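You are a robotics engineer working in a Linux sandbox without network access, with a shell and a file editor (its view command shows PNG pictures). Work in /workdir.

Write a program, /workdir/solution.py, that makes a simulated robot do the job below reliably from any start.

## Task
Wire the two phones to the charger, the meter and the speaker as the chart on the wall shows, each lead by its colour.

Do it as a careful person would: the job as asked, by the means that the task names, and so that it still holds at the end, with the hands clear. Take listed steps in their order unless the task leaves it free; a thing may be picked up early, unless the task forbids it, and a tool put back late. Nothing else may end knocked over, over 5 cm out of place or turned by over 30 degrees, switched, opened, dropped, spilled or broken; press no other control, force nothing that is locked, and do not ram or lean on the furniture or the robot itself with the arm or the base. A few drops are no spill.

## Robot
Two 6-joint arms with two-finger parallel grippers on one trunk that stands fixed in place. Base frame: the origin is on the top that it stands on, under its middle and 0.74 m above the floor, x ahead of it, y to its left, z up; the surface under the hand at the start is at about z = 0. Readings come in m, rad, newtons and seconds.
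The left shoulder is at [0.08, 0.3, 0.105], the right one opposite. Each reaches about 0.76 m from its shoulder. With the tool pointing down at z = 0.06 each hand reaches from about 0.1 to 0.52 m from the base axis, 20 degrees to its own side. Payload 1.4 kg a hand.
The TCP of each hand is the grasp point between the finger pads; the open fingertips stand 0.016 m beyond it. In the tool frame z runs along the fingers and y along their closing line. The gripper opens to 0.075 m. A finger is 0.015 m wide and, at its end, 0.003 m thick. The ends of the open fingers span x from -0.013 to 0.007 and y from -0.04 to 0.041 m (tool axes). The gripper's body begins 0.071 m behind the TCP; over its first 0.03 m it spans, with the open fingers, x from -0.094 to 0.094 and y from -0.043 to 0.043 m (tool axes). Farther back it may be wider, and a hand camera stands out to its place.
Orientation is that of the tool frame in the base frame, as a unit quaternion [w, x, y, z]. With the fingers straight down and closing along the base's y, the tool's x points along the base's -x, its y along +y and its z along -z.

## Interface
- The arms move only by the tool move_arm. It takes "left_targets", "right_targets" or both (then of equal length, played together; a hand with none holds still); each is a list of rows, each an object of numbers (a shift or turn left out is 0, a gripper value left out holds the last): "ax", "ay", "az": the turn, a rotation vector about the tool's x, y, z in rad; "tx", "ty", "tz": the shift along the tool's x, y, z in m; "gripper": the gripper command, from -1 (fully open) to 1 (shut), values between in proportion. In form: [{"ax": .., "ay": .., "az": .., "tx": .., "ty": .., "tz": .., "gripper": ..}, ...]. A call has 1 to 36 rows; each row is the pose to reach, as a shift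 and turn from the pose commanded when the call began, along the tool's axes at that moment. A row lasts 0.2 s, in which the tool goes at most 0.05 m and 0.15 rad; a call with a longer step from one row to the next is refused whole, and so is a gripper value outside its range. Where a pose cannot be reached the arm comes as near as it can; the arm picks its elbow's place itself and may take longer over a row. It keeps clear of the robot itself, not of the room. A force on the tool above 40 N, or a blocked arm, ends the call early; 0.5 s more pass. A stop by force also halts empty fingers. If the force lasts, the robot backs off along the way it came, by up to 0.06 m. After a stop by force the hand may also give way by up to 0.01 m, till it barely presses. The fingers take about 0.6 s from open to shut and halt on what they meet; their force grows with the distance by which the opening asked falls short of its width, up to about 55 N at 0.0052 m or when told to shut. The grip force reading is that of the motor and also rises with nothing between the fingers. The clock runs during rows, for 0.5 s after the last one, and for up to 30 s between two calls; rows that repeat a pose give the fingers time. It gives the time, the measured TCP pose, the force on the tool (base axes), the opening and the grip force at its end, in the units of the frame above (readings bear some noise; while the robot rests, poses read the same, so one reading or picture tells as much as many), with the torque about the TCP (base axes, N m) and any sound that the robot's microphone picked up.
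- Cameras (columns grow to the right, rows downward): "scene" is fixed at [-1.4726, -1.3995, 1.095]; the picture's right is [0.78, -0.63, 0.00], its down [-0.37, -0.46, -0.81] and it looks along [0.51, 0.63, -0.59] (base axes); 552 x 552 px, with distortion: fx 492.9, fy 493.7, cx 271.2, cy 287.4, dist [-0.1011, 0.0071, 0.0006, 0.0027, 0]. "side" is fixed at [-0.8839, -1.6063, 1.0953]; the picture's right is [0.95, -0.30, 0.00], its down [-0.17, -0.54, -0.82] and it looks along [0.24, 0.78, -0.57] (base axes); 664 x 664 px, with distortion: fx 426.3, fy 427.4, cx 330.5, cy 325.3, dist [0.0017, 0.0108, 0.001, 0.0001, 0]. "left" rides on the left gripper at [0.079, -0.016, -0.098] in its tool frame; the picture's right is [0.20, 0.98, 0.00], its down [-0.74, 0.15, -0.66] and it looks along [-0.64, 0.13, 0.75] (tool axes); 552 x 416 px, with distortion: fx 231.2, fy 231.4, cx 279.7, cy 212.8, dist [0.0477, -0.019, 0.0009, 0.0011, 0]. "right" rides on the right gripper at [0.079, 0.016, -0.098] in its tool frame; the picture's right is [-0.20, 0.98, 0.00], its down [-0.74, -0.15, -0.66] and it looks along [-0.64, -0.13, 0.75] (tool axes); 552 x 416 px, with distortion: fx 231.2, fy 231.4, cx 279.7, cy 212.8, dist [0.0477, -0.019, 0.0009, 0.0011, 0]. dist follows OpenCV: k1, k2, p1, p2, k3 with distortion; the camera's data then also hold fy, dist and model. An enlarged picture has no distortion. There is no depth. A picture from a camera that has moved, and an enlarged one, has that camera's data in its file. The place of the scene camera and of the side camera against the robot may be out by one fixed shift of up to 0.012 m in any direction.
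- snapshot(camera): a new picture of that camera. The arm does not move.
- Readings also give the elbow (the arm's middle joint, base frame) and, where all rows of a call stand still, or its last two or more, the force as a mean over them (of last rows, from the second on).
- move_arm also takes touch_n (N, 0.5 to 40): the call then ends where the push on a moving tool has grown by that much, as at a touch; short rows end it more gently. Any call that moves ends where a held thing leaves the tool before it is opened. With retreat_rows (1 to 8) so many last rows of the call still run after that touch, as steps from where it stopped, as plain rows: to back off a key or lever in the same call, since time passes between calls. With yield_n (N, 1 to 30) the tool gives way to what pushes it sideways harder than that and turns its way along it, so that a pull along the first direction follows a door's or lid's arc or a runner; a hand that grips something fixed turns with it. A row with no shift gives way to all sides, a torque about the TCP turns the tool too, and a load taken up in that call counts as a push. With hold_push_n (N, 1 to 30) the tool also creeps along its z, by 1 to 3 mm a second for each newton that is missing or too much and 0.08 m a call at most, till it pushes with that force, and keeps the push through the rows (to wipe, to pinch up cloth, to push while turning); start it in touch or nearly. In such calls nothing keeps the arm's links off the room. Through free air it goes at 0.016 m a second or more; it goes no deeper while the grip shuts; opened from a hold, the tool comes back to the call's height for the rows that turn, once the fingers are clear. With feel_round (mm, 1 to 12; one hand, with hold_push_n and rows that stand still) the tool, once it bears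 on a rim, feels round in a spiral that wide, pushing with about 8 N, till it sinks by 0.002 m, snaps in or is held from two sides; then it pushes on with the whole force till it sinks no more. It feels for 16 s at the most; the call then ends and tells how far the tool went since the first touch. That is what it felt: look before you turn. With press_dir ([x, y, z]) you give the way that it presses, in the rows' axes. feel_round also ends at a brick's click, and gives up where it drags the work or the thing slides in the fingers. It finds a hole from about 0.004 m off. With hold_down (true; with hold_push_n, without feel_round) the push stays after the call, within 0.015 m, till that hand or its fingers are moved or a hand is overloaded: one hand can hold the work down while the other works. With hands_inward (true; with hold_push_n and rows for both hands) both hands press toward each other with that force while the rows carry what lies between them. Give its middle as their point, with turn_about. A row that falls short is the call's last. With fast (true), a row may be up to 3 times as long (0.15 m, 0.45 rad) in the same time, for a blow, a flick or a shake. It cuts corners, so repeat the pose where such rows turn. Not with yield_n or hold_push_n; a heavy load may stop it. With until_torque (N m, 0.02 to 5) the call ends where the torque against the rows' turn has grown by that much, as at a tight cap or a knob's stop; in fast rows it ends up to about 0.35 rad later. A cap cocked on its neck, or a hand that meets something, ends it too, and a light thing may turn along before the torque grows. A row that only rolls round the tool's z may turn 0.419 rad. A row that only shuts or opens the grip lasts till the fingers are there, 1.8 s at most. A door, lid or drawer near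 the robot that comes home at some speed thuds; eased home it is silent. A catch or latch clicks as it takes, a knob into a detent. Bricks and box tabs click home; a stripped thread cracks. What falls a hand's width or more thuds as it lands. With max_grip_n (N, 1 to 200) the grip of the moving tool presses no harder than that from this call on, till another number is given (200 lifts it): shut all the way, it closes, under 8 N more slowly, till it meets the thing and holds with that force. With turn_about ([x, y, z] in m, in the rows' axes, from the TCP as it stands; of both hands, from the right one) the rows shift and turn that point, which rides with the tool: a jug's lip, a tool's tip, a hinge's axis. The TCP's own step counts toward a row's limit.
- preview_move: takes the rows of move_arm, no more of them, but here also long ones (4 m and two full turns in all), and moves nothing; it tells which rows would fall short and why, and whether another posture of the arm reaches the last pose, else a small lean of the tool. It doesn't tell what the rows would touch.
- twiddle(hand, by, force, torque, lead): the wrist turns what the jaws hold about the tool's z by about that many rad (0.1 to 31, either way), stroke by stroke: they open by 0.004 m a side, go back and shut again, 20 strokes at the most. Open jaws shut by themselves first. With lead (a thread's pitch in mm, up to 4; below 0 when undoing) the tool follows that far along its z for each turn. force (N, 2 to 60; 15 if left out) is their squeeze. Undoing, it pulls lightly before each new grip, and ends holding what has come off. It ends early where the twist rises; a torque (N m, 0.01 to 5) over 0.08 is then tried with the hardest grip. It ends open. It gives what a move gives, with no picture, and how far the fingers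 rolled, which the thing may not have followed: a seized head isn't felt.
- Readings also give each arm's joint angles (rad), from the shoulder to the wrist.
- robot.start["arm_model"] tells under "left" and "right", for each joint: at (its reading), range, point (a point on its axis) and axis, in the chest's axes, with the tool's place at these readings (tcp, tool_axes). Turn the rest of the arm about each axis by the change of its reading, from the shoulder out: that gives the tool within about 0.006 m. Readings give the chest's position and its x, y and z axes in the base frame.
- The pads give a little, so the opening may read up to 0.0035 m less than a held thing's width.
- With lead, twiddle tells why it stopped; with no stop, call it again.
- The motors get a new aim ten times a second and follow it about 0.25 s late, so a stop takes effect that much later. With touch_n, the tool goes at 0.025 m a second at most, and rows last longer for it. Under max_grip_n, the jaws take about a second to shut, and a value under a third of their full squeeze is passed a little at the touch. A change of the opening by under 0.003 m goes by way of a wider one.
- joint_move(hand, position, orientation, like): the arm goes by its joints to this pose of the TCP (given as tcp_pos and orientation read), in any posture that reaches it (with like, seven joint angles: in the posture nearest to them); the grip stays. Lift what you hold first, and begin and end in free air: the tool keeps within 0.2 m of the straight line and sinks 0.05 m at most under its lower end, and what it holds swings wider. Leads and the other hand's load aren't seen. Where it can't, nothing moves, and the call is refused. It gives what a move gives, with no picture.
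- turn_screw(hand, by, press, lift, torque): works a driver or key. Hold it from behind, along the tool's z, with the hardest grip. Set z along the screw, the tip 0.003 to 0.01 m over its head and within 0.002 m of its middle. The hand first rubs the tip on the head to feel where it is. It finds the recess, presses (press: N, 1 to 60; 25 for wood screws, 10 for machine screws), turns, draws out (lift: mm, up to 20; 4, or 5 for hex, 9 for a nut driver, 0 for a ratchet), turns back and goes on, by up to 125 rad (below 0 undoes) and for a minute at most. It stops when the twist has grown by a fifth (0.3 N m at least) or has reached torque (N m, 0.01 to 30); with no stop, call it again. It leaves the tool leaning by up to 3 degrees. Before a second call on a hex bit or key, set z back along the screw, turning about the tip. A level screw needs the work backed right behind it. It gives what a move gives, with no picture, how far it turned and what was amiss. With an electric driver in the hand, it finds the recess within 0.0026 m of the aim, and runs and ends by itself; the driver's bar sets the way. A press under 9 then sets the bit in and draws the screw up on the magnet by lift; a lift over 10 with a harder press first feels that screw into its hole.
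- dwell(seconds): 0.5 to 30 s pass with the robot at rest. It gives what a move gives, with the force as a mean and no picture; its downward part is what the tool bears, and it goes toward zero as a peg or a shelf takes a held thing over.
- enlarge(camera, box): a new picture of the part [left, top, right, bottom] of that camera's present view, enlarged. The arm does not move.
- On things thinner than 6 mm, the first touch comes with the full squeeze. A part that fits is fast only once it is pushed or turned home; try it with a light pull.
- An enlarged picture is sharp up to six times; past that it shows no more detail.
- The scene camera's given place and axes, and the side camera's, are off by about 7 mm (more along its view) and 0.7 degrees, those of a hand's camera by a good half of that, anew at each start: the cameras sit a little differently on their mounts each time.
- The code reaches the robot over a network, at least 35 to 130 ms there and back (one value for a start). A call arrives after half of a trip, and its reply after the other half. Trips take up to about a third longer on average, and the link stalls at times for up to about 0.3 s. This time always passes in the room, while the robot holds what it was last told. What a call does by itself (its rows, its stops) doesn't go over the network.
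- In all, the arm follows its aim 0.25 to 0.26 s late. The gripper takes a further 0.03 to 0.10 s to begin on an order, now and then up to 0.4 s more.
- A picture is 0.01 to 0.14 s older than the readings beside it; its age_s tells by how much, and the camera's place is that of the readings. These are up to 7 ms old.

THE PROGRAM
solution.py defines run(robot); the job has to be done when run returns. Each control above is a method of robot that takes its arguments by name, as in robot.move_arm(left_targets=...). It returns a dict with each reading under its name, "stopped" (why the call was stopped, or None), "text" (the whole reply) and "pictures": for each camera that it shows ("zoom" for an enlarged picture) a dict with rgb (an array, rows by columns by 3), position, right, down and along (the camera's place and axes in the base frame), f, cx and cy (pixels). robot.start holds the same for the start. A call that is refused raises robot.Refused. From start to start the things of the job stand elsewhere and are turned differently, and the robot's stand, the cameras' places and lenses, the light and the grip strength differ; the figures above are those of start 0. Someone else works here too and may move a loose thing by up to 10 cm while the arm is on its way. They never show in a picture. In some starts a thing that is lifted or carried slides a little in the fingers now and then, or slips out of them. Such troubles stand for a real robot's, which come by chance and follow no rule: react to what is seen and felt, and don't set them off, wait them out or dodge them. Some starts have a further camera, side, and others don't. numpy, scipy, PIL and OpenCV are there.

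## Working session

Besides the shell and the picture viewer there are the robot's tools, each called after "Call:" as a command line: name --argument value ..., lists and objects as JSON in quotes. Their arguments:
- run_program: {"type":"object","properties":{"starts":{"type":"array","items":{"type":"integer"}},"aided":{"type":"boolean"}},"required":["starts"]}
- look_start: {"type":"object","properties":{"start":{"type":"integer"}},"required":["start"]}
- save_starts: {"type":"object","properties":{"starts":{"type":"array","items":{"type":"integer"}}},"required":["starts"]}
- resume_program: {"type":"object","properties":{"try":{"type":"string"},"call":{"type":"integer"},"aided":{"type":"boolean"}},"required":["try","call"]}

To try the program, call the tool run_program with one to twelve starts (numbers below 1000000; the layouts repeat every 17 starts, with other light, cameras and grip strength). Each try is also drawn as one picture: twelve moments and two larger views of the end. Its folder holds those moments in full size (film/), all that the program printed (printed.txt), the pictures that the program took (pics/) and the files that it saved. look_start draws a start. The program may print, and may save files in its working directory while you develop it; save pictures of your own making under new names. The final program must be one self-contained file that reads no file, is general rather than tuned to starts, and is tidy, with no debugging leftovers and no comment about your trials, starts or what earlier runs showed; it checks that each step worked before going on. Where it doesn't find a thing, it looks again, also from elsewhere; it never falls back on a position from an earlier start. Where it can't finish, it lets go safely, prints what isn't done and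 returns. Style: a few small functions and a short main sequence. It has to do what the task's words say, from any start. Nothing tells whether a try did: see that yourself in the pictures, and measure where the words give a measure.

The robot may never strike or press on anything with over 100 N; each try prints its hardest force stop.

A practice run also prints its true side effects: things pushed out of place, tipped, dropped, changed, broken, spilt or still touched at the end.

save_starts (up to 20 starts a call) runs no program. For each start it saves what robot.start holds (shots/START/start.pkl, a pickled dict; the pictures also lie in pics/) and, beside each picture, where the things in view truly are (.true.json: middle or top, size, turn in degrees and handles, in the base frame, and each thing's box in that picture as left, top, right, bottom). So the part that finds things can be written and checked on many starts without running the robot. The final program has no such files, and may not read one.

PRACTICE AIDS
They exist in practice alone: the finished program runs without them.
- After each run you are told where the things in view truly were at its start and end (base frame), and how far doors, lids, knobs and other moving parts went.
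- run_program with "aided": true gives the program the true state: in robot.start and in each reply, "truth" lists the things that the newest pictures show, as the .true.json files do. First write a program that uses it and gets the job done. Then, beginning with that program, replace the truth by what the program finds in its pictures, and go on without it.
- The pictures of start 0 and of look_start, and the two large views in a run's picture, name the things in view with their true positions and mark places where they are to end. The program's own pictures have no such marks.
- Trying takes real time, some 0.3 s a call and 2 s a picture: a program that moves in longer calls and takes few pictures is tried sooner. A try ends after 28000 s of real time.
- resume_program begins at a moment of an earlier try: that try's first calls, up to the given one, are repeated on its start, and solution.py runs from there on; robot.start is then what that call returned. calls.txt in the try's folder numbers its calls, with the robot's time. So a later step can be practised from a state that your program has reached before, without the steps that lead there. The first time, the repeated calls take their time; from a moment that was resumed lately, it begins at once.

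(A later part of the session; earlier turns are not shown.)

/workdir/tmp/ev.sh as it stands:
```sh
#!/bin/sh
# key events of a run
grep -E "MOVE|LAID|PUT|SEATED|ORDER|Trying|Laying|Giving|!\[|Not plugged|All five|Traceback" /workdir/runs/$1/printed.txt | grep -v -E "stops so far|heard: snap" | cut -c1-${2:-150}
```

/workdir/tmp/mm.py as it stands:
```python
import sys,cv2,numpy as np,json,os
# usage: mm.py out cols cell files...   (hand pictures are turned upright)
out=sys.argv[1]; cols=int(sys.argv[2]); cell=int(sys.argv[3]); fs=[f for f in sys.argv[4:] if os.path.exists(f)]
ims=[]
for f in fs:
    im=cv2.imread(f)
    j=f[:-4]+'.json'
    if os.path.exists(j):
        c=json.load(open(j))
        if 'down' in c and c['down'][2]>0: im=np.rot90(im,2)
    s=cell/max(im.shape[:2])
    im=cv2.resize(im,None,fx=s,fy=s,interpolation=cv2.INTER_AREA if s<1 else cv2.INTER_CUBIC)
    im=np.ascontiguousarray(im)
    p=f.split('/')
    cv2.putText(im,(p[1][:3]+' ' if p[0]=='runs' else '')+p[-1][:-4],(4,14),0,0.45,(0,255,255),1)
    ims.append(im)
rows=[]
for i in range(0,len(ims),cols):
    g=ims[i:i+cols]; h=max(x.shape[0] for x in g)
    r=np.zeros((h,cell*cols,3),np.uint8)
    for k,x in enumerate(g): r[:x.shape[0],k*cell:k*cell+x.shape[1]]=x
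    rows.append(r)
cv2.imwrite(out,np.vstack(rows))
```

```bash
cd /workdir; for s in 63 42; do echo == $s; sh tmp/ev.sh 023_start$s 160; done
```

```text
== 63
[38] ORDER purple {'black': ['orange'], 'blue': ['orange', 'purple', 'red'], 'orange': ['purple'], 'purple': [], 'red': ['black', 'orange']}
[42] MOVE purple meter OUT (16, 9) [-147.7 -39.2 4.1 | 0.6 1.2 15.9] True right 40 0 cost 0.03 [   0. -186.] 58.6
[56] LAID 1 [-120. -270.] ((8, 13), '[-101.6 -254.1 5.8 | 0.1 0.2 -6.8]') True
[63] LAID -1 [-120. -110.] ((8, 13), '[-106.5 -108.3 5.8 | 8.8 2.7 35.1]') True
[70] LAID 1 [-100. -250.] ((8, 13), '[-78.2 -247.4 6.1 | -1.9 2.9 -27.8]') True
[77] LAID -1 [-100.  -90.] None False
[84] LAID 1 [-140. -250.] ((8, 13), '[-118.4 -240.0 5.5 | 1.2 4.0 -16.0]') True
Laying a plug down again: a purple plug has shifted in the fingers
[86] PUT [-120. -170.    4.] 0 0.0
[94] MOVE purple meter OUT (16, 9) [-106.8 -171.5 3.3 | 0.5 8.1 -4.5] True right 40 0 cost 0.11 [   0. -186.] 197.2
[108] LAID 1 [-120. -270.] ((8, 13), '[-101.4 -270.0 5.9 | 0.5 1.0 -18.9]') True
[115] LAID -1 [-120. -110.] ((8, 13), '[-108.2 -109.1 6.8 | 17.0 5.8 36.8]') True
[122] LAID 1 [-100. -250.] ((8, 13), '[-80.6 -248.0 6.1 | -0.2 2.7 -30.6]') True
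[129] LAID -1 [-100.  -90.] ((8, 13), '[-85.2 -88.4 6.4 | 15.2 4.3 36.2]') True
[136] LAID 1 [-140. -250.] ((8, 13), '[-119.5 -243.9 4.9 | 1.5 3.3 -20.5]') True
[157] SEATED meter OUT
[162] MOVE purple pink phone USB (13, 8) [-104.7 -274.9 4.0 | 2.5 3.9 -37.9] True right 40 0 cost 0.03 None 349.1
[186] SEATED pink phone USB
[195] ORDER orange {'black': ['orange'], 'blue': ['orange', 'red'], 'orange': [], 'red': ['black', 'blue', 'orange']}
[199] MOVE orange charger 2 (16, 9) [-135.4 152.0 8.3 | 13.1 1.6 32.3] True left 40 0 cost 0.11 [  0. -82.] 394.7
Trying again: something lies against a orange plug
[210] MOVE orange charger 2 (9, 16) [-148.3 24.1 6.4 | 10.1 -6.2 -55.1] False left 22 0 cost 1.90 None 407.2
Trying again: a orange plug is no longer where it was
[218] MOVE orange meter IN (4, 4) [-160.7 134.5 2.0 | 0.0 0.0 30.0] False left 22 0 cost 2.42 None 418.2
[224] PUT [-120.  -30.    4.] -40 0.069
[232] MOVE orange charger 2 (16, 9) [-139.4 83.7 6.6 | 8.8 8.5 42.0] True left 40 0 cost 0.09 [  0. -82.] 439.0
Trying again: something lies against a orange plug
[240] MOVE orange charger 2 (16, 9) [-139.6 83.7 6.2 | 9.2 8.1 42.1] True left 40 0 cost 2.62 [  0. -82.] 448.5
[254] LAID 1 [-110. -140.] ((13, 8), '[-105.1 -137.8 3.8 | -0.3 0.9 -32.4]') True
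[277] SEATED charger 2
[282] MOVE orange meter IN (8, 13) [-108.3 -156.9 3.9 | 5.7 -4.8 -101.2] False right 22 3 cost 1.79 None 386.1
[290] PUT [-80. -30.   4.] -120 0.079
[298] MOVE orange meter IN (13, 8) [-114.6 -49.1 3.9 | -21.0 -3.5 173.2] False right 22 3 cost 1.79 None 540.6
[306] PUT [-100. -140.    4.] -40 0.041
[318] ORDER black {'black': [], 'blue': ['red'], 'red': ['black', 'blue']}
[322] MOVE black speaker AUX (10, 10) [-88.9 177.4 5.5 | -0.8 -0.8 24.0] True left 40 0 cost 0.14 [  0. 155.] 590.5
[336] LAID 1 [-110.  -30.] ((10, 10), '[-99.1 -48.0 5.5 | -0.6 -0.3 -35.8]') True
[357] SEATED speaker AUX
[362] MOVE black white phone jack (10, 10) [-93.1 -39.9 4.8 | -1.4 3.6 -34.1] True left 40 0 cost 0.03 None 647.4
[388] SEATED white phone jack
[397] ORDER blue {'blue': ['red'], 'red': ['blue']}
[402] MOVE red speaker 5 V (11, 11) [-62.3 66.7 5.1 | 0.1 0.5 -22.8] False left 22 0 cost 0.99 [-100.  390.] 700.0
[416] LAID 1 [-110.  310.] ((11, 11), '[-97.3 309.7 5.8 | 1.7 -0.3 -26.3]') True
[416] PUT [-120.  390.    4.] 0 0.002
[427] ORDER blue {'blue': [], 'red': []}
[433] MOVE blue white phone USB (13, 8) [-45.5 -22.5 4.7 | 0.5 1.5 -1.9] True left 40 0 cost 0.13 [ 0. 70.] 764.2
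[447] LAID 1 [-120.  -10.] ((9, 16), '[-111.9 -20.0 9.1 | 0.2 -3.3 -31.5]') True
[454] LAID -1 [-80. 250.] ((9, 16), '[-85.5 249.5 10.4 | 1.4 -4.0 37.1]') True
[461] LAID 1 [-90.  10.] ((9, 16), '[-75.6 -16.7 9.5 | -3.2 -3.9 -37.0]') True
[468] LAID -1 [-80. 220.] ((9, 16), '[-77.8 217.8 8.7 | 2.3 -3.4 26.0]') True
[475] LAID 1 [-120.   20.] ((9, 16), '[-106.3 10.6 7.5 | 3.2 1.3 -32.8]') True
[500] SEATED white phone USB
[505] MOVE blue charger 1 (16, 9) [-74.8 -10.0 3.2 | 0.6 0.1 -22.8] True left 40 0 cost -0.00 None 910.4
[533] SEATED charger 1
[542] ORDER red {'red': []}
[547] MOVE red speaker 5 V (11, 11) [-103.4 389.2 5.2 | -0.3 0.6 -4.3] True left 40 0 cost 0.16 [  0. 195.] 964.9
[561] LAID 1 [-100.   20.] ((11, 11), '[-97.6 0.9 4.8 | 0.2 1.4 -45.1]') True
[580] SEATED speaker 5 V
[585] MOVE red charger 5 V (11, 11) [-89.6 9.0 4.3 | 1.0 1.4 -34.7] True left 40 0 cost 0.03 None 1023.1
[613] SEATED charger 5 V
[638] ORDER orange {'orange': []}
[641] MOVE orange meter IN (13, 8) [-95.1 -129.1 2.2 | 12.8 1.7 -100.5] False left 22 0 cost 1.01 None 1087.2
Trying again: something lies against a orange plug
[648] MOVE orange meter IN (4, 4) [-79.7 -68.8 2.0 | 0.0 0.0 -80.0] False right 22 3 cost 2.29 None 1077.8
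[655] PUT [-140.  -30.    4.] -80 0.35
[663] MOVE orange meter IN (4, 4) [-79.0 -82.0 2.0 | 0.0 0.0 -90.0] False right 22 3 cost 2.29 None 1138.0
[670] PUT [-150.  -30.    4.] -80 0.085
[689] MOVE orange meter IN (4, 4) [-163.5 2.3 2.0 | 0.0 0.0 60.0] False right 22 0 cost 2.29 None 1169.6
  ![695] stopped in row 2 (right hand): the held thing left the tool; the commanded pose is now the measured one
Trying again: stopped in row 2 (right hand): the held thing left the tool; the commanded pose is now the measured one
[701] MOVE orange meter IN (13, 8) [-88.4 -34.7 3.3 | 0.6 0.7 -10.1] True left 40 0 cost 0.03 None 1213.2
[731] SEATED meter IN
Not plugged in: charger 1
== 42
[38] ORDER purple {'black': ['orange'], 'blue': ['orange', 'red'], 'orange': ['purple', 'red'], 'purple': [], 'red': ['black', 'orange']}
[42] MOVE purple meter OUT (16, 9) [-62.0 -152.9 3.9 | -0.1 -0.3 -18.1] True right 40 0 cost 0.13 [   0. -186.] 57.8
[56] LAID 1 [-120. -250.] ((8, 13), '[-112.5 -242.0 7.5 | -32.5 7.6 -24.8]') True
[63] LAID -1 [-130. -100.] ((8, 13), '[-118.9 -104.6 6.1 | 0.0 1.1 33.8]') True
[70] LAID 1 [ -80. -250.] ((8, 13), '[-71.1 -241.0 7.5 | -4.1 0.3 -27.0]') True
[77] LAID -1 [-130.  -70.] ((8, 13), '[-117.3 -66.7 6.4 | -7.3 -4.3 35.0]') True
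[84] LAID 1 [-140. -320.] ((8, 13), '[-122.4 -311.0 6.1 | 0.9 0.1 -21.3]') False
[103] SEATED meter OUT
[108] MOVE purple pink phone USB (13, 8) [-120.9 -312.0 3.6 | 9.0 1.1 -38.0] True right 40 0 cost 0.03 None 203.9
Trying again: something lies against a purple plug
[115] MOVE purple pink phone USB (4, 4) [-178.5 -258.3 2.0 | 0.0 0.0 -60.0] False right 22 0 cost 2.23 None 213.3
[121] PUT [ -80. -250.    4.] -40 0.138
[128] MOVE purple pink phone USB (13, 8) [-89.1 -275.1 3.7 | 4.6 2.4 -58.3] True right 40 0 cost 0.03 None 232.2
[158] SEATED pink phone USB
[167] ORDER black {'black': ['orange'], 'blue': ['orange'], 'orange': ['red'], 'red': ['black', 'orange']}
[171] MOVE orange meter IN (13, 8) [-82.0 61.3 4.2 | 1.2 0.8 -7.1] False left 22 0 cost 0.96 [-100.  310.] 285.7
[185] LAID -1 [-120.  390.] ((9, 16), '[-103.2 391.2 7.1 | -0.8 -0.9 23.2]') True
[192] LAID 1 [-120.  250.] ((9, 16), '[-115.5 258.7 7.7 | -0.2 -0.5 -37.3]') True
[199] LAID -1 [-140.  410.] ((9, 16), '[-124.3 416.0 9.4 | 0.3 -3.9 26.7]') True
[206] LAID 1 [-90. 250.] ((9, 16), '[-86.8 262.2 8.3 | -0.2 -0.3 -35.2]') True
[213] LAID -1 [-100.  410.] ((9, 16), '[-78.9 413.5 8.3 | 7.2 -0.0 26.7]') True
[213] PUT [-120.  330.    4.] 0 0.0
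[224] ORDER black {'black': [], 'blue': [], 'orange': ['red'], 'red': ['black']}
[229] MOVE black white phone jack (10, 10) [-65.8 162.5 4.3 | 0.7 -2.7 -0.5] True left 40 0 cost 0.03 [ 0. 97.] 427.6
[243] LAID -1 [-120.  180.] ((10, 10), '[-118.1 189.7 5.0 | 0.2 -0.8 22.2]') True
[264] SEATED white phone jack
[269] MOVE black speaker AUX (10, 10) [-105.1 200.6 5.2 | 1.4 0.3 39.1] True left 40 0 cost 0.03 None 488.2
  ![293] stopped in row 5 (left hand): the arm was blocked; the commanded pose is now the measured one
[295] SEATED speaker AUX
[304] ORDER blue {'blue': [], 'orange': ['red'], 'red': []}
[308] MOVE blue white phone USB (13, 8) [-28.5 -284.9 3.9 | 0.4 1.2 8.1] False right 40 0 cost 1.56 [ 0.   55.84] 534.6
[322] LAID 1 [-120.  -20.] ((9, 16), '[-97.1 -25.0 8.7 | 0.8 -2.7 12.3]') True
[329] LAID -1 [-210.  110.] ((9, 16), '[-183.4 124.0 7.4 | 1.6 -3.2 51.4]') False
[336] LAID 1 [-140.  -40.] ((9, 16), '[-101.7 -11.7 5.6 | -0.6 2.6 3.9]') True
[343] LAID -1 [-130.  110.] ((9, 16), '[-99.1 113.8 6.2 | 8.9 6.5 50.0]') False
[350] LAID 1 [-100.  -40.] ((9, 16), '[-65.9 -7.9 6.1 | -0.6 1.0 6.3]') False
[350] PUT [-120.   40.    4.] 0 0.004
[359] MOVE blue white phone USB (13, 8) [-102.8 37.2 2.6 | -0.5 20.8 -2.2] True left 40 0 cost 0.06 [ 0. 70.] 671.7
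Trying again: a blue plug is no longer where it was
[367] MOVE blue charger 1 (16, 9) [-70.7 4.5 4.0 | -1.0 1.0 6.7] True left 40 0 cost 0.76 [  0. -40.] 680.3
[381] LAID -1 [-170.   30.] ((8, 13), '[-155.5 31.7 5.4 | -0.1 -0.1 -17.1]') True
[388] LAID 1 [-140. -100.] ((8, 13), '[-134.8 -105.1 6.0 | -16.8 11.4 -64.9]') True
[395] LAID -1 [-120.   40.] ((8, 13), '[-96.7 27.8 5.6 | -0.0 -0.2 -23.6]') True
[402] LAID 1 [-160. -120.] ((8, 13), '[-148.9 -127.1 5.8 | -9.5 8.0 -66.8]') True
[409] LAID -1 [-140.   20.] ((8, 13), '[-111.9 6.4 5.5 | -0.6 0.2 -22.6]') True
[432] SEATED charger 1
[447] MOVE blue white phone USB (4, 4) [-135.8 10.4 2.0 | 0.0 0.0 20.0] False left 22 0 cost 2.26 None 849.7
[453] PUT [-130.   40.    4.] 40 0.017
[475] MOVE blue white phone USB (4, 4) [-175.6 -11.0 2.0 | 0.0 0.0 50.0] False left 22 0 cost 2.26 None 880.0
[481] PUT [-90.  30.   4.] 40 0.035
[499] MOVE blue white phone USB (4, 4) [-149.7 2.5 2.0 | 0.0 0.0 30.0] False left 22 0 cost 2.26 None 908.9
[505] PUT [-110.   10.    4.] 40 0.073
[523] MOVE blue white phone USB (4, 4) [-168.6 3.0 2.0 | 0.0 0.0 50.0] False left 22 0 cost 2.26 None 940.0
[529] PUT [-90.  10.   4.] 40 0.062
[540] ORDER red {'orange': ['red'], 'red': []}
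[544] MOVE red charger 5 V (11, 11) [-56.6 -102.7 4.8 | 1.8 0.1 74.8] True right 40 0 cost 1.49 [0. 2.] 976.9
[558] LAID -1 [-190.   60.] ((11, 11), '[-185.0 64.9 5.1 | -1.8 0.5 52.0]') True
[583] SEATED charger 5 V
[589] MOVE red speaker 5 V (11, 11) [-178.2 96.3 3.7 | 1.3 1.3 75.3] False right 22 0 cost 1.07 None 1051.1
[597] PUT [-130.  -70.    4.] 0 0.113
[607] MOVE red speaker 5 V (11, 11) [-98.2 -36.5 5.8 | -12.4 -1.2 11.1] True left 40 0 cost 0.03 None 1060.3
[634] SEATED speaker 5 V
[643] ORDER orange {'orange': []}
[648] MOVE orange meter IN (13, 8) [-104.0 331.2 4.0 | 0.8 2.7 5.1] True left 40 0 cost 0.65 [   0. -146.] 1141.3
[662] LAID -1 [-130.  -60.] ((9, 16), '[-96.9 -49.8 6.9 | 0.7 1.4 1.6]') True
[669] LAID 1 [-130. -200.] ((9, 16), '[-125.5 -193.7 7.7 | -19.9 5.2 -31.8]') False
[676] LAID -1 [-110.  -40.] ((9, 16), '[-83.2 -51.7 6.8 | -0.7 -0.2 11.6]') True
[683] LAID 1 [-100. -200.] None False
[690] LAID -1 [-90. -20.] ((9, 16), '[-64.0 -28.0 7.5 | -0.3 -3.0 14.4]') True
[711] SEATED meter IN
[716] MOVE orange charger 2 (16, 9) [-61.2 -37.7 4.5 | -0.6 0.1 19.0] True left 40 0 cost -0.00 None 1305.6
Trying again: something lies against a orange plug
[723] MOVE orange charger 2 (4, 4) [-128.7 -61.5 2.0 | 0.0 0.0 30.0] False right 22 0 cost 2.29 None 1140.1
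[730] PUT [-130.  -60.    4.] 40 0.09
[737] MOVE orange charger 2 (16, 9) [-116.9 -38.9 4.2 | -2.2 2.0 46.3] True right 40 0 cost -0.00 None 1338.9
[767] SEATED charger 2
[792] ORDER blue {'blue': []}
[811] MOVE blue white phone USB (4, 4) [-136.0 -7.6 2.0 | 0.0 0.0 40.0] False left 22 0 cost 2.26 None 1420.3
[817] PUT [-100. -130.    4.] 40 0.155
[828] MOVE blue white phone USB (8, 13) [-70.4 -126.5 5.4 | 14.4 -15.3 -97.2] False right 22 3 cost 1.84 None 1407.9
[836] PUT [-140.   10.    4.] -120 0.041
[849] MOVE blue white phone USB (8, 13) [-109.5 -83.0 6.7 | 13.4 -44.0 -137.4] False left 22 3 cost 1.76 None 1492.9
Trying again: a blue plug is no longer where it was
Traceback (most recent call last):
Traceback (most recent call last):
```

```bash
cd /workdir; for s in 58 34; do echo == $s; sh tmp/ev.sh 023_start$s 160; done
```

```text
== 58
[38] ORDER black {'black': ['orange'], 'blue': ['black', 'orange', 'red'], 'orange': ['purple', 'red'], 'purple': ['blue'], 'red': ['black', 'orange']}
[43] MOVE orange charger 2 (16, 9) [-46.6 83.7 3.6 | 0.1 -0.1 -9.7] False left 22 0 cost 0.88 [-100.  390.] 61.1
[57] LAID 1 [-120.  310.] ((8, 13), '[-100.4 303.2 6.3 | 1.7 -1.8 -28.5]') True
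[64] LAID -1 [-120.  420.] ((8, 13), '[-103.8 426.0 7.9 | -2.3 -6.6 32.9]') True
[71] LAID 1 [-140.  290.] ((8, 13), '[-113.6 299.9 7.1 | 0.9 -2.2 -22.3]') True
[78] LAID -1 [-150.  420.] ((8, 13), '[-131.1 425.1 6.2 | 0.8 -0.4 33.5]') True
[85] LAID 1 [-100.  290.] ((8, 13), '[-74.5 295.0 7.1 | -4.3 -3.0 -25.6]') True
[85] PUT [-120.  380.    4.] 0 0.013
[95] ORDER black {'black': [], 'blue': ['black', 'red'], 'orange': ['purple', 'red'], 'purple': ['blue'], 'red': ['black']}
[99] MOVE black speaker AUX (10, 10) [-26.3 11.9 6.1 | 0.8 -0.3 5.6] True left 40 0 cost 0.03 [  0. 155.] 208.4
[113] LAID 1 [-120.   70.] ((10, 10), '[-136.4 74.4 5.3 | -0.2 -0.7 -43.3]') True
[134] SEATED speaker AUX
[139] MOVE black white phone jack (10, 10) [-131.7 63.8 2.9 | -1.3 9.7 -100.7] True left 40 0 cost 0.04 None 267.8
[165] SEATED white phone jack
[173] ORDER red {'blue': ['red'], 'orange': ['purple', 'red'], 'purple': ['blue'], 'red': []}
[177] MOVE red speaker 5 V (11, 11) [-86.9 -23.5 4.3 | -0.5 0.2 21.4] True left 40 0 cost 0.17 [  0. 195.] 315.9
[191] LAID 1 [-120.   80.] ((11, 11), '[-116.8 61.2 4.7 | 1.7 -0.1 -33.3]') True
[210] SEATED speaker 5 V
[215] MOVE red charger 5 V (11, 11) [-108.5 64.4 5.2 | 0.1 0.9 -41.2] True left 40 0 cost 0.03 None 372.1
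[241] SEATED charger 5 V
[249] ORDER orange {'blue': ['purple'], 'orange': [], 'purple': ['blue']}
[253] MOVE orange charger 2 (16, 9) [-107.0 379.7 4.5 | 0.4 4.2 -5.3] True left 40 0 cost 0.13 [  0. -82.] 417.2
[267] LAID 1 [ -80. -140.] ((8, 13), '[-70.8 -146.0 6.1 | 3.4 -1.2 -33.1]') True
[274] LAID -1 [-110.  -30.] ((8, 13), '[-154.3 5.5 5.7 | 6.7 2.6 71.6]') True
[281] LAID 1 [-170. -180.] ((8, 13), '[-139.1 -187.1 5.7 | 0.3 0.4 -50.2]') True
[288] LAID -1 [-80. -30.] ((8, 13), '[-78.4 -11.3 5.5 | -0.3 0.1 51.6]') True
[295] LAID 1 [ -80. -170.] ((8, 13), '[-44.1 -171.9 5.7 | 0.6 -0.1 -46.6]') True
[322] SEATED charger 2
[327] MOVE orange meter IN (13, 8) [-52.0 -144.1 3.5 | 2.1 0.2 -34.1] True left 40 0 cost 0.03 None 574.4
[353] SEATED meter IN
[361] ORDER blue {'blue': ['purple'], 'purple': ['blue']}
[368] MOVE purple pink phone USB (13, 8) [-111.2 -189.4 2.9 | 2.2 0.5 -66.7] False left 22 0 cost 1.57 [-100.  310.] 620.2
[384] LAID -1 [-120.  390.] None False
[391] LAID 1 [-120.  230.] ((9, 16), '[-119.3 246.4 7.9 | -0.2 -0.0 -36.0]') True
[400] LAID -1 [-100.  370.] None False
[407] LAID 1 [-100.  250.] ((9, 16), '[-99.9 261.7 6.6 | 0.1 0.8 -39.2]') True
[414] LAID -1 [-100.  410.] ((9, 16), '[-73.7 421.6 7.0 | 2.6 1.0 25.5]') True
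[414] PUT [-120.  330.    4.] 0 0.001
[424] ORDER blue {'blue': [], 'purple': ['blue']}
[429] MOVE blue white phone USB (13, 8) [-62.4 -239.4 2.8 | 0.1 0.3 -2.7] True left 40 0 cost 0.03 [ 0. 70.] 763.8
[444] LAID 1 [-120.  -10.] ((9, 16), '[-133.7 -36.8 10.2 | -0.4 -3.4 -40.8]') True
[453] LAID -1 [-130.  220.] ((9, 16), '[-99.8 168.8 8.0 | 10.8 1.5 -0.6]') False
[460] LAID 1 [-150.  -10.] ((9, 16), '[-143.2 -16.6 8.0 | 1.6 -2.2 -33.0]') True
[467] LAID -1 [-100.  230.] ((9, 16), '[-105.7 223.8 7.2 | -3.4 2.4 32.8]') True
[474] LAID 1 [-100.  -30.] ((9, 16), '[-84.6 -51.4 7.7 | -1.4 -2.1 -36.7]') True
[499] SEATED white phone USB
[504] MOVE blue charger 1 (16, 9) [-77.6 -40.2 3.2 | 0.7 0.7 -29.3] True left 40 0 cost -0.00 None 923.6
[530] SEATED charger 1
[538] ORDER purple {'purple': []}
[542] MOVE purple meter OUT (16, 9) [-86.5 401.0 3.4 | -0.1 -0.5 5.1] True left 40 0 cost 0.23 [   0. -186.] 971.4
[556] LAID 1 [-120. -270.] ((8, 13), '[-96.8 -286.5 4.7 | -7.8 2.0 -22.5]') True
[563] LAID -1 [-120. -120.] ((8, 13), '[-159.3 -96.1 5.3 | -0.7 0.0 77.0]') False
[570] LAID 1 [-100. -250.] None False
[577] LAID -1 [ -90. -110.] ((8, 13), '[-95.9 -67.8 4.6 | -14.0 -1.7 60.7]') True
[584] LAID 1 [-140. -250.] ((8, 13), '[-100.0 -253.5 7.0 | 15.3 -9.9 -45.9]') True
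[611] SEATED meter OUT
[617] MOVE purple pink phone USB (13, 8) [-89.2 -246.2 2.0 | 2.1 1.8 -42.3] True right 40 0 cost 0.03 None 1145.2
[649] SEATED pink phone USB
All five leads are plugged in.
== 34
[38] ORDER black {'black': ['orange'], 'blue': ['orange', 'purple', 'red'], 'orange': ['purple', 'red'], 'purple': ['blue'], 'red': ['black', 'orange']}
[42] MOVE orange charger 2 (16, 9) [-102.9 103.1 3.8 | -0.7 0.5 20.0] False left 22 0 cost 0.96 [-100.  390.] 52.5
[57] LAID 1 [-120.  310.] ((8, 13), '[-103.8 305.6 6.9 | 1.3 -1.1 -28.3]') True
[64] LAID -1 [-120.  420.] ((8, 13), '[-108.6 415.9 6.8 | 4.1 -0.1 28.0]') True
[71] LAID 1 [-140.  330.] ((8, 13), '[-119.7 337.1 6.6 | 1.3 -1.3 -24.0]') True
[78] LAID -1 [-90. 420.] ((8, 13), '[-74.5 417.3 6.0 | 4.3 1.6 27.8]') True
[85] LAID 1 [-100.  330.] ((8, 13), '[-80.5 335.1 7.2 | -0.1 -3.3 -24.3]') True
[85] PUT [-120.  410.    4.] 0 0.007
[96] ORDER black {'black': [], 'blue': ['purple', 'red'], 'orange': ['purple', 'red'], 'purple': ['blue'], 'red': ['black']}
[101] MOVE black white phone jack (10, 10) [-79.8 177.5 5.1 | -0.7 -1.4 -12.0] True left 40 0 cost 0.03 [ 0. 97.] 217.0
[115] LAID -1 [-120.  180.] ((10, 10), '[-113.8 173.3 5.2 | 0.4 -0.9 13.2]') True
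[136] SEATED white phone jack
[141] MOVE black speaker AUX (10, 10) [-96.7 190.8 6.1 | 2.1 -0.1 34.2] True left 40 0 cost 0.03 None 277.3
[167] SEATED speaker AUX
[176] ORDER red {'blue': ['purple', 'red'], 'orange': ['purple', 'red'], 'purple': ['blue'], 'red': []}
[180] MOVE red charger 5 V (11, 11) [-39.0 -65.5 5.8 | 0.6 0.5 17.7] True right 40 0 cost 0.14 [0. 2.] 324.6
[194] LAID -1 [-80.  60.] ((11, 11), '[-72.0 71.0 5.4 | 0.8 2.2 34.9]') True
[221] SEATED charger 5 V
[226] MOVE red speaker 5 V (11, 11) [-63.5 62.8 4.7 | 0.4 0.2 15.4] True left 40 0 cost 0.03 None 319.3
[251] SEATED speaker 5 V
[260] ORDER blue {'blue': ['purple'], 'orange': ['purple'], 'purple': ['blue']}
[264] MOVE purple pink phone USB (13, 8) [-160.6 -90.0 3.2 | -1.1 1.5 3.3] False left 22 0 cost 1.16 [-100.  310.] 436.9
[279] LAID -1 [-80. 410.] ((9, 16), '[-60.9 400.3 7.7 | 5.8 -0.2 17.4]') True
[286] LAID 1 [-120.  230.] None False
[293] LAID -1 [-80. 380.] ((9, 16), '[-64.3 383.3 9.6 | 3.3 -3.6 25.8]') True
[300] LAID 1 [-100.  250.] ((9, 16), '[-87.8 256.8 8.4 | 3.7 -5.8 -38.0]') True
[307] LAID -1 [-150.  390.] ((9, 16), '[-122.2 390.5 7.0 | 3.6 2.4 21.2]') True
[307] PUT [-120.  300.    4.] 0 0.013
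[318] ORDER blue {'blue': [], 'orange': [], 'purple': ['blue']}
[322] MOVE blue white phone USB (13, 8) [-74.8 -252.6 3.6 | -1.0 0.8 -10.4] True right 40 0 cost 0.23 [ 0. 70.] 586.8
[336] LAID 1 [-120.  -10.] ((9, 16), '[-109.9 -24.8 5.2 | 1.2 3.6 -18.6]') True
[343] LAID -1 [-80. 130.] ((9, 16), '[-61.5 127.9 8.0 | 19.4 5.0 32.7]') True
[350] LAID 1 [-140.  -30.] ((9, 16), '[-108.7 -18.9 6.2 | 0.3 1.5 -12.1]') True
[357] LAID -1 [-110.  130.] ((9, 16), '[-82.9 142.8 7.3 | 12.5 6.2 41.6]') True
[364] LAID 1 [-110.  -40.] ((9, 16), '[-81.2 -27.1 5.5 | 0.6 2.1 -14.3]') True
[385] SEATED white phone USB
[390] MOVE blue charger 1 (16, 9) [-71.2 -23.9 3.8 | 0.8 1.2 -21.0] True right 40 0 cost -0.00 None 742.9
[416] SEATED charger 1
[425] ORDER orange {'orange': [], 'purple': []}
[429] MOVE orange charger 2 (16, 9) [-105.1 409.8 4.3 | -0.2 2.9 -5.3] True left 40 0 cost 0.09 [  0. -82.] 788.7
[443] LAID 1 [-120. -160.] ((8, 13), '[-133.1 -140.1 5.3 | -0.3 1.0 -50.8]') True
[450] LAID -1 [-80. -30.] ((8, 13), '[-161.0 -53.5 4.9 | -6.9 6.6 173.7]') True
[457] LAID 1 [-100. -140.] ((8, 13), '[-67.6 -143.9 4.8 | 0.1 0.1 -35.4]') True
[464] LAID -1 [-120.   10.] ((8, 13), '[-140.9 -21.3 6.0 | 18.2 -11.5 -66.1]') False
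[471] LAID 1 [-140. -140.] ((8, 13), '[-112.8 -146.0 4.8 | 0.1 0.1 -34.8]') True
[488] SEATED charger 2
[494] MOVE orange meter IN (13, 8) [-106.7 -138.9 3.4 | 1.2 0.8 -22.2] True right 40 0 cost 0.03 None 943.8
[528] SEATED meter IN
[537] ORDER purple {'purple': []}
[541] MOVE purple meter OUT (16, 9) [-70.3 341.5 3.9 | -0.3 -0.8 -6.2] False left 22 0 cost 1.46 [   0.   -100.45] 1000.9
[555] LAID 1 [-180. -160.] ((8, 13), '[-150.9 -170.0 4.7 | 0.2 1.6 -36.5]') True
[561] LAID -1 [-200.  -40.] None False
[569] LAID 1 [ -80. -160.] ((8, 13), '[-65.5 -181.3 1.6 | 7.2 10.0 -35.6]') False
[576] LAID -1 [-120.    0.] None False
[583] LAID 1 [-150. -160.] ((8, 13), '[-92.8 -180.0 5.5 | 17.0 -2.3 -30.0]') True
[583] PUT [-110. -100.    4.] 0 0.078
[592] MOVE purple pink phone USB (13, 8) [-102.8 -158.2 2.1 | 0.5 5.3 -32.4] True right 40 0 cost 0.85 [   0. -263.] 1145.1
Trying again: something lies against a purple plug
[600] MOVE purple meter OUT (16, 9) [-90.8 -99.3 4.3 | 2.7 15.2 -13.3] True right 40 0 cost 1.44 [   0. -186.] 1156.4
[614] LAID 1 [-120. -270.] ((8, 13), '[-106.6 -256.8 5.1 | 0.9 3.1 -2.2]') True
[621] LAID -1 [-110. -100.] ((13, 8), '[-87.4 -90.4 2.1 | -7.1 2.8 34.8]') True
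[640] SEATED meter OUT
[645] MOVE purple pink phone USB (13, 8) [-97.0 -81.9 0.1 | -5.7 14.0 71.4] True right 40 0 cost 0.03 None 1239.4
[677] SEATED pink phone USB
All five leads are plugged in.
```

```bash
cd /workdir; R=runs/023_start58; grep -E "^\[(57|64|71|267|444|453)\]" $R/printed.txt | cut -c1-150; python3 tmp/mm.py tmp/m.jpg 3 460 $R/d056_over.jpg $R/d057_examine.jpg $R/d063_over.jpg $R/d064_examine.jpg $R/d266_over.jpg $R/d267_examine.jpg $R/d443_over.jpg $R/d444_examine.jpg $R/d503_over.jpg
```

```text
[57]   examine orange (13, 8) [-98.8 299.4 5.1 | 1.5 -6.8 -28.8] 0.47
[57]   examine orange (8, 13) [-100.4 303.2 6.3 | 1.7 -1.8 -28.5] 0.97
[57]   crowded 0.0
[57] LAID 1 [-120.  310.] ((8, 13), '[-100.4 303.2 6.3 | 1.7 -1.8 -28.5]') True
[64]   examine orange (13, 8) [-100.9 425.2 3.5 | 1.2 0.4 33.4] 0.5
[64]   examine orange (8, 13) [-103.8 426.0 7.9 | -2.3 -6.6 32.9] 0.73
[64]   crowded 0.0
[64] LAID -1 [-120.  420.] ((8, 13), '[-103.8 426.0 7.9 | -2.3 -6.6 32.9]') True
[71]   examine orange (13, 8) [-110.6 295.8 4.3 | 2.0 -2.6 -22.8] 0.45
[71]   examine orange (8, 13) [-113.6 299.9 7.1 | 0.9 -2.2 -22.3] 0.99
[71]   crowded 0.0
[71] LAID 1 [-140.  290.] ((8, 13), '[-113.6 299.9 7.1 | 0.9 -2.2 -22.3]') True
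[267]   examine orange (13, 8) [-66.2 -146.4 3.7 | -0.6 0.3 -33.5] 0.45
[267]   examine orange (8, 13) [-70.8 -146.0 6.1 | 3.4 -1.2 -33.1] 0.91
[267]   crowded 0.0
[267] LAID 1 [ -80. -140.] ((8, 13), '[-70.8 -146.0 6.1 | 3.4 -1.2 -33.1]') True
[444]   examine blue (16, 9) [-131.1 -43.8 3.2 | 2.6 2.7 -41.2] 0.46
[444]   examine blue (9, 16) [-133.7 -36.8 10.2 | -0.4 -3.4 -40.8] 0.76
[444]   crowded 0.0
[444] LAID 1 [-120.  -10.] ((9, 16), '[-133.7 -36.8 10.2 | -0.4 -3.4 -40.8]') True
[453]   examine blue (16, 9) [-91.0 172.1 6.9 | 12.1 -4.1 -2.5] 0.34
[453]   examine blue (9, 16) [-99.8 168.8 8.0 | 10.8 1.5 -0.6] 0.7
[453]   crowded 1.0
[453] LAID -1 [-130.  220.] ((9, 16), '[-99.8 168.8 8.0 | 10.8 1.5 -0.6]') False
```

View /workdir/tmp/m.jpg

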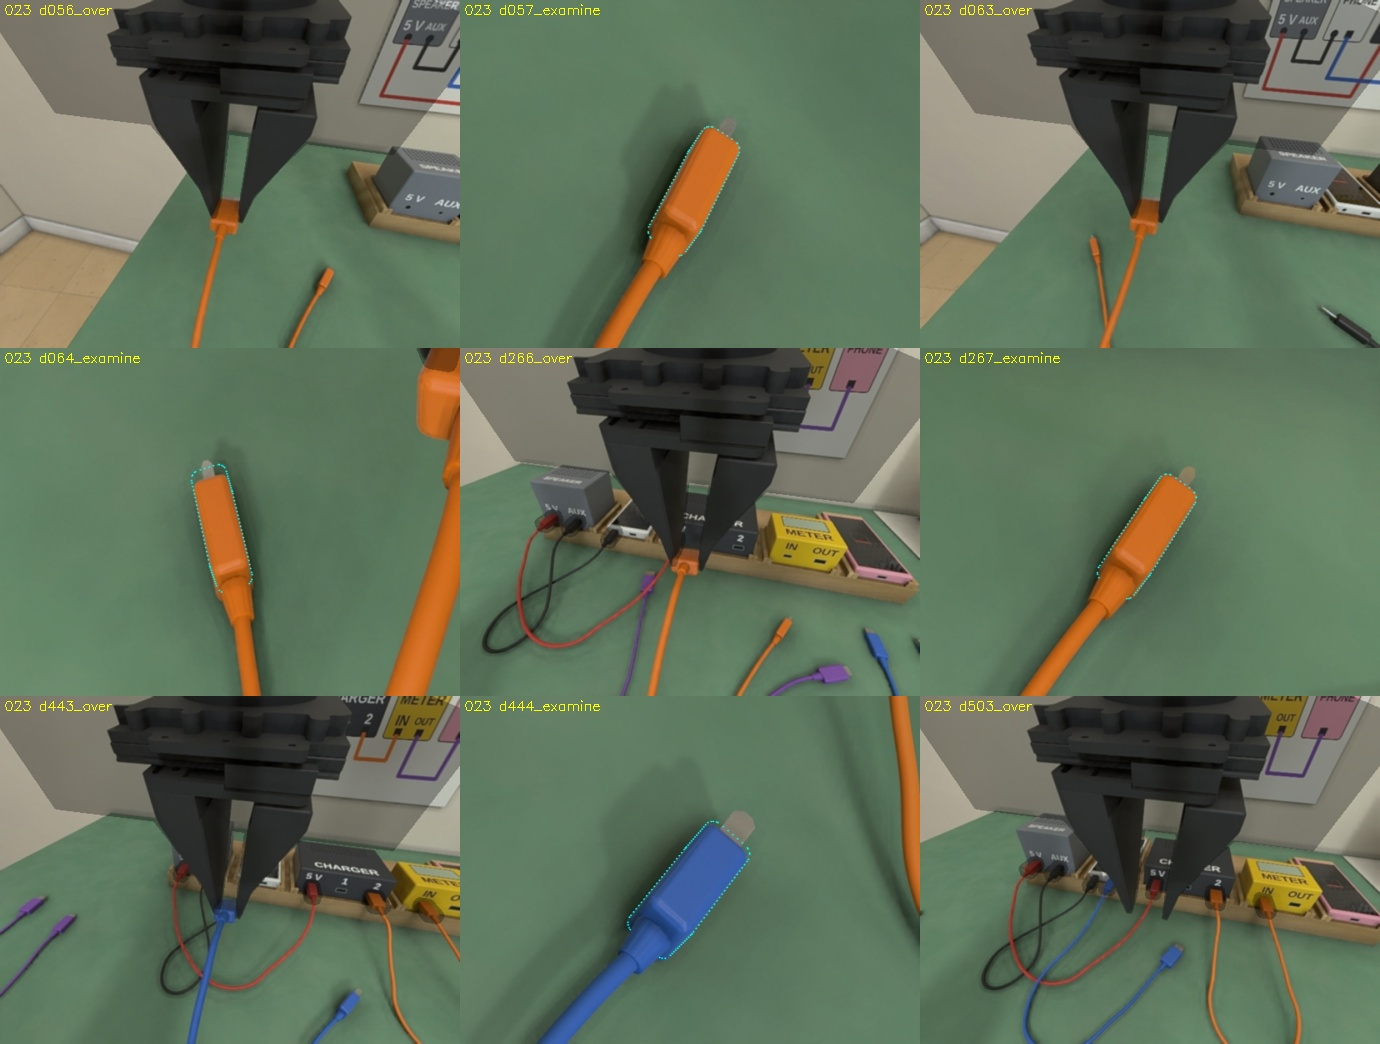

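```bash
cd /workdir; R=runs/023_start63; grep -E "inspect|heard: pop|stopped" $R/printed.txt | cut -c1-150; ls $R | grep -E "d(19|2|30|6[3-9]|7).*over" | tr '\n' ' '
```

```text
[618] inspect speaker 5 V [-0.3 0.7 0.4 | -0.3 -0.1 0.4] 0.95 37
[619] inspect white phone USB [-1.1 0.5 0.5 | -0.2 0.5 0.3] 0.98 87
[620] inspect speaker AUX [-0.8 0.1 1.5 | 0.7 -1.4 -0.0] 0.85 85
[621] inspect white phone jack [-1.8 0.7 1.7 | -0.3 -1.0 -0.0] 0.95 84
[624] inspect charger 5 V [0.8 0.6 0.1 | -0.1 0.3 -0.2] 0.98 44
[625] inspect charger 2 [-0.4 0.7 1.0 | 1.2 0.0 -0.1] 1.0 94
[626] inspect charger 1 [0.6 0.2 0.1 | -0.4 0.0 -0.4] 0.86 44
[630] inspect meter OUT [-0.3 0.5 0.6 | -0.2 0.1 0.5] 0.82 95
[631] inspect pink phone USB [0.6 0.6 0.3 | -0.2 0.6 0.1] 0.91 67
  ![695] stopped in row 2 (right hand): the held thing left the tool; the commanded pose is now the measured one
Trying again: stopped in row 2 (right hand): the held thing left the tool; the commanded pose is now the measured one
[736] inspect speaker 5 V [-0.4 0.7 0.5 | -0.5 -0.0 0.4] 0.95 38
[737] inspect white phone USB [-1.0 0.5 0.5 | -0.1 0.3 -0.4] 0.97 87
[738] inspect speaker AUX [-0.7 0.1 1.6 | 0.7 -1.4 -0.1] 0.85 84
[739] inspect white phone jack [-1.7 0.7 1.8 | -0.3 -1.1 0.0] 0.94 84
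[742] inspect charger 5 V [-0.9 1.1 0.5 | -0.6 0.5 -2.5] 0.83 75
[743] inspect charger 2 [-0.6 1.0 1.0 | 1.0 -0.0 -0.2] 1.0 94
[744] inspect charger 1 [0.1 1.5 -0.1 | -0.1 -0.0 -0.0] 0.17 48
[748] inspect meter OUT [-0.1 -0.1 0.4 | -0.1 0.1 0.4] 0.85 95
[749] inspect meter IN [0.1 -0.4 0.0 | 0.1 0.3 0.6] 1.0 87
[750] inspect pink phone USB [0.5 0.3 0.2 | 0.0 0.1 -0.1] 1.0 59
d190_over.jpg d193_over.jpg d195_over.jpg d197_over.jpg d205_over.jpg d209_over.jpg d216_over.jpg d230_over.jpg d238_over.jpg d253_over.jpg d281_over.jpg d297_over.jpg d633_over.jpg d636_over.jpg d638_over.jpg d640_over.jpg d647_over.jpg d662_over.jpg d677_over.jpg d680_over.jpg d684_over.jpg d688_over.jpg d700_over.jpg d735_over.jpg d741_over.jpg d747_over.jpg 
```

```bash
cd /workdir; R=runs/023_start63; python3 tmp/mm.py tmp/m.jpg 3 460 $R/d197_over.jpg $R/d230_over.jpg $R/d253_over.jpg $R/d281_over.jpg $R/d297_over.jpg $R/d640_over.jpg $R/d662_over.jpg $R/d677_over.jpg $R/d700_over.jpg $R/d741_over.jpg $R/d744_inspect.jpg $R/d747_over.jpg
```

```text
(no output)
```

View /workdir/tmp/m.jpg

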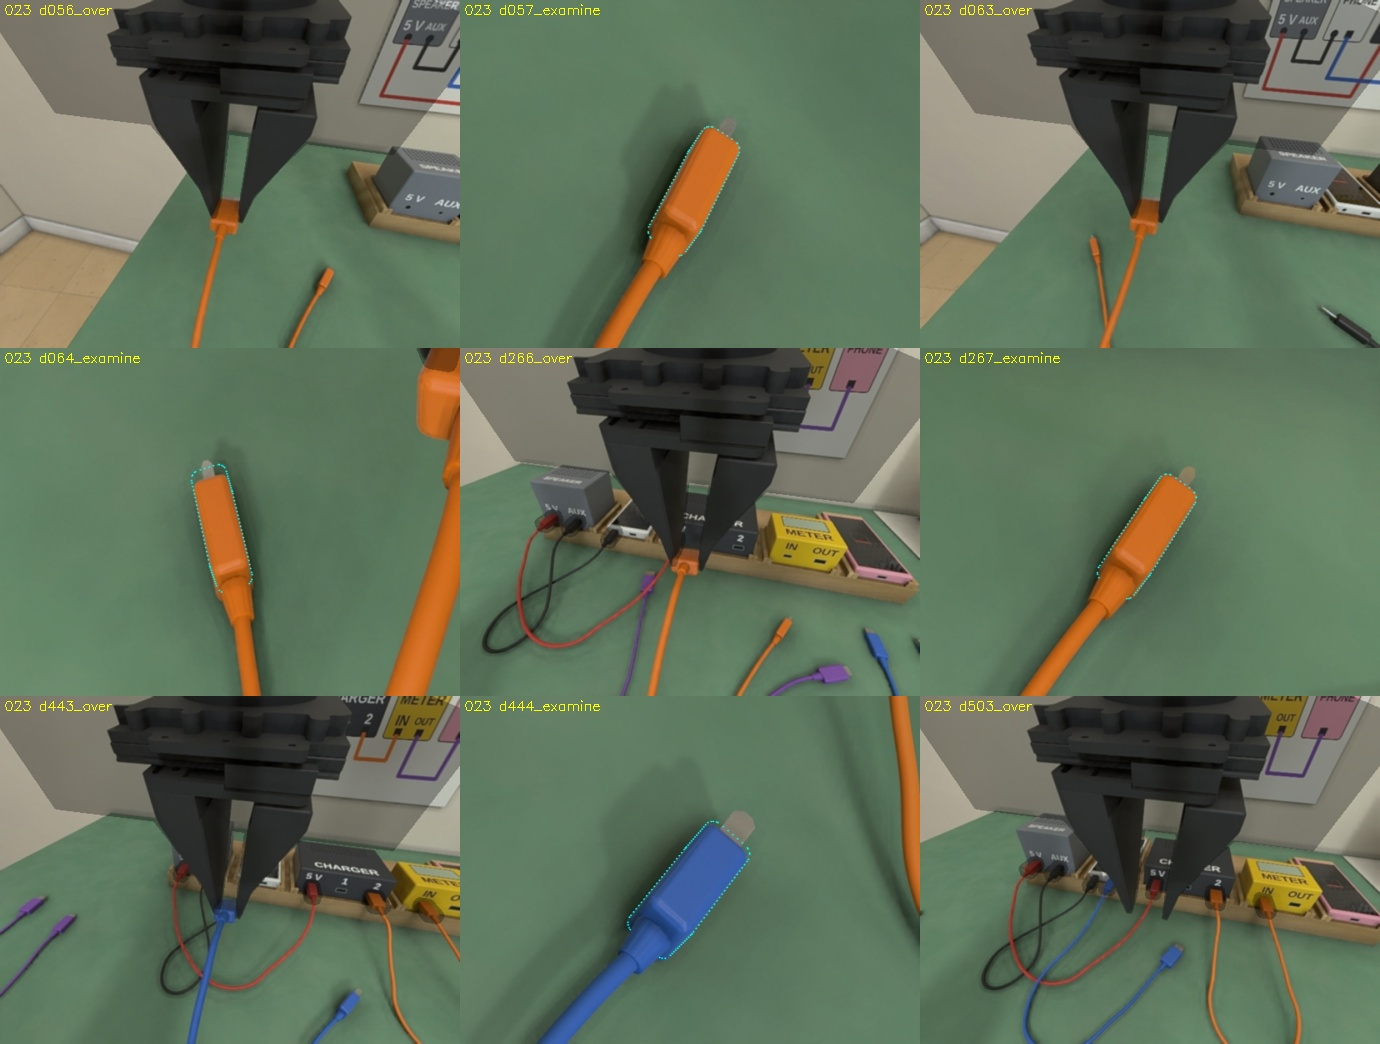

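```bash
cd /workdir; R=runs/023_start42; ls $R | grep -E "d(4[3-9]|5[0-3]|79|8)" | tr '\n' ' '; python3 tmp/mm.py tmp/m.jpg 3 460 $R/d436_over.jpg $R/d437_examine.jpg $R/d460_over.jpg $R/d461_examine.jpg $R/d487_over.jpg $R/d488_examine.jpg $R/d512_over.jpg $R/d513_examine.jpg runs/023_start58/d383_over.jpg runs/023_start58/d384_over.jpg
```

```text
d436_over.jpg d437_examine.jpg d439_over.jpg d440_examine.jpg d441_examine.jpg d443_over.jpg d444_examine.jpg d446_over.jpg d447_examine.jpg d449_cable.jpg d453_shut.jpg d459_over.jpg d460_examine.jpg d461_examine.jpg d462_examine.jpg d464_over.jpg d465_examine.jpg d466_examine.jpg d468_over.jpg d469_examine.jpg d470_examine.jpg d471_examine.jpg d472_examine.jpg d474_over.jpg d475_examine.jpg d477_cable.jpg d481_shut.jpg d487_over.jpg d488_examine.jpg d490_over.jpg d491_examine.jpg d493_over.jpg d494_examine.jpg d496_over.jpg d497_examine.jpg d498_examine.jpg d499_examine.jpg d501_cable.jpg d505_shut.jpg d511_over.jpg d512_examine.jpg d514_over.jpg d515_examine.jpg d516_examine.jpg d518_over.jpg d519_examine.jpg d521_over.jpg d522_examine.jpg d523_examine.jpg d525_cable.jpg d529_shut.jpg d535_over.jpg d537_over.jpg d792_over.jpg d795_over.jpg d796_examine.jpg d797_examine.jpg d798_examine.jpg d800_over.jpg d801_examine.jpg d802_examine.jpg d803_examine.jpg d805_over.jpg d806_examine.jpg d808_over.jpg d809_examine.jpg d810_examine.jpg d811_examine.jpg d813_cable.jpg d817_shut.jpg d823_over.jpg d824_examine.jpg d825_examine.jpg d827_over.jpg d828_examine.jpg d831_examine.jpg d835_shut.jpg d843_over.jpg d844_examine.jpg d845_examine.jpg d846_examine.jpg d848_over.jpg d849_examine.jpg d851_examine.jpg 
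```

View /workdir/tmp/m.jpg

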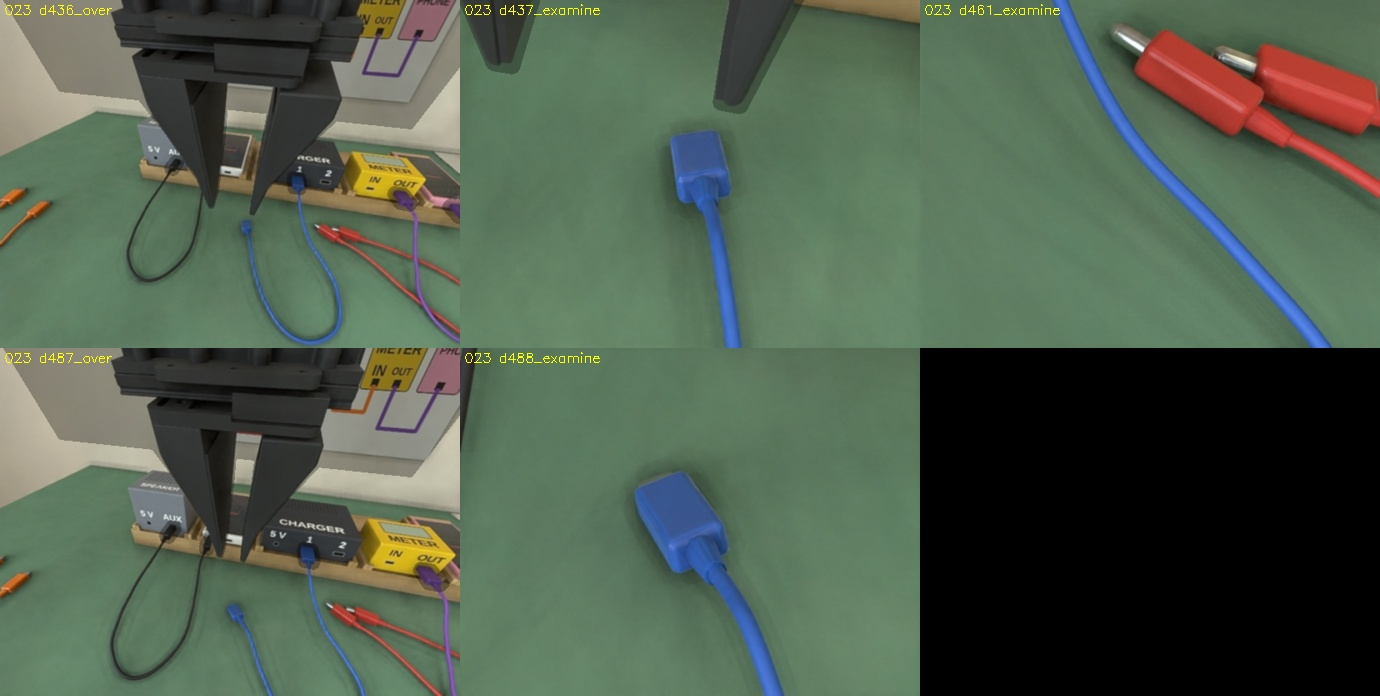

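```bash
cd /workdir; cat tmp/harv2.py; ls runs/023_start42 | grep -v -E "^d[0-9]"; ls runs/*/shown.pkl
```

```text
# replays a run offline with its own solution.py and stores the pictures given to show() (overs, examine, plug, shut ...)
import sys,os,pickle,io,contextlib,time
run=os.path.abspath(sys.argv[1]); d='/tmp/hv_'+os.path.basename(run); os.makedirs(d,exist_ok=True); os.chdir(d)
G={'__name__':'x'}; exec(compile(open(run+'/solution.py').read(),'s','exec'),G)
np=G['np']; G['REPLAY']=(run,10**9); out=[]
Pic=G['Picture']; init=Pic.__init__
def init2(s,shot,pose,gains): init(s,shot,pose,gains); s.n=len(G['REC'].log); s.gains=gains
Pic.__init__=init2
def show(name,p,*items):
    L=sys._getframe(1).f_locals
    out.append(dict(name=name,n=p.n,pose=p.pose.copy(),gains=p.gains,free=np.packbits(p.free>.5),poses=[i[1] for i in items],
        args={k:(tuple(L[k]) if k=='plug' else L[k]) for k in ('colour','kinds','near','plug') if k in L}))
G['show']=show; t=time.time()
try:
    with contextlib.redirect_stdout(io.StringIO()): G['run'](None)
except SystemExit: pass
pickle.dump(out,open(run+'/shown.pkl','wb')); print(os.path.basename(run),len(out),len(G['REC'].log),round(time.time()-t))
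calls.txt
film
film.png
log.pkl
pics
printed.txt
solution.py
runs/014_start0/shown.pkl
runs/014_start10/shown.pkl
runs/014_start2/shown.pkl
runs/014_start4/shown.pkl
runs/016_start17/shown.pkl
runs/016_start18/shown.pkl
runs/016_start20/shown.pkl
runs/016_start21/shown.pkl
runs/016_start24/shown.pkl
runs/016_start25/shown.pkl
runs/016_start26/shown.pkl
runs/016_start27/shown.pkl
runs/016_start29/shown.pkl
runs/016_start31/shown.pkl
runs/016_start32/shown.pkl
runs/016_start33/shown.pkl
runs/017_start17/shown.pkl
runs/017_start24/shown.pkl
runs/017_start25/shown.pkl
runs/017_start33/shown.pkl
runs/018_start13/shown.pkl
runs/018_start5/shown.pkl
runs/018_start6/shown.pkl
runs/018_start9/shown.pkl
runs/019_start0/shown.pkl
runs/019_start10/shown.pkl
runs/020_start12/shown.pkl
runs/020_start16/shown.pkl
runs/020_start8/shown.pkl
```

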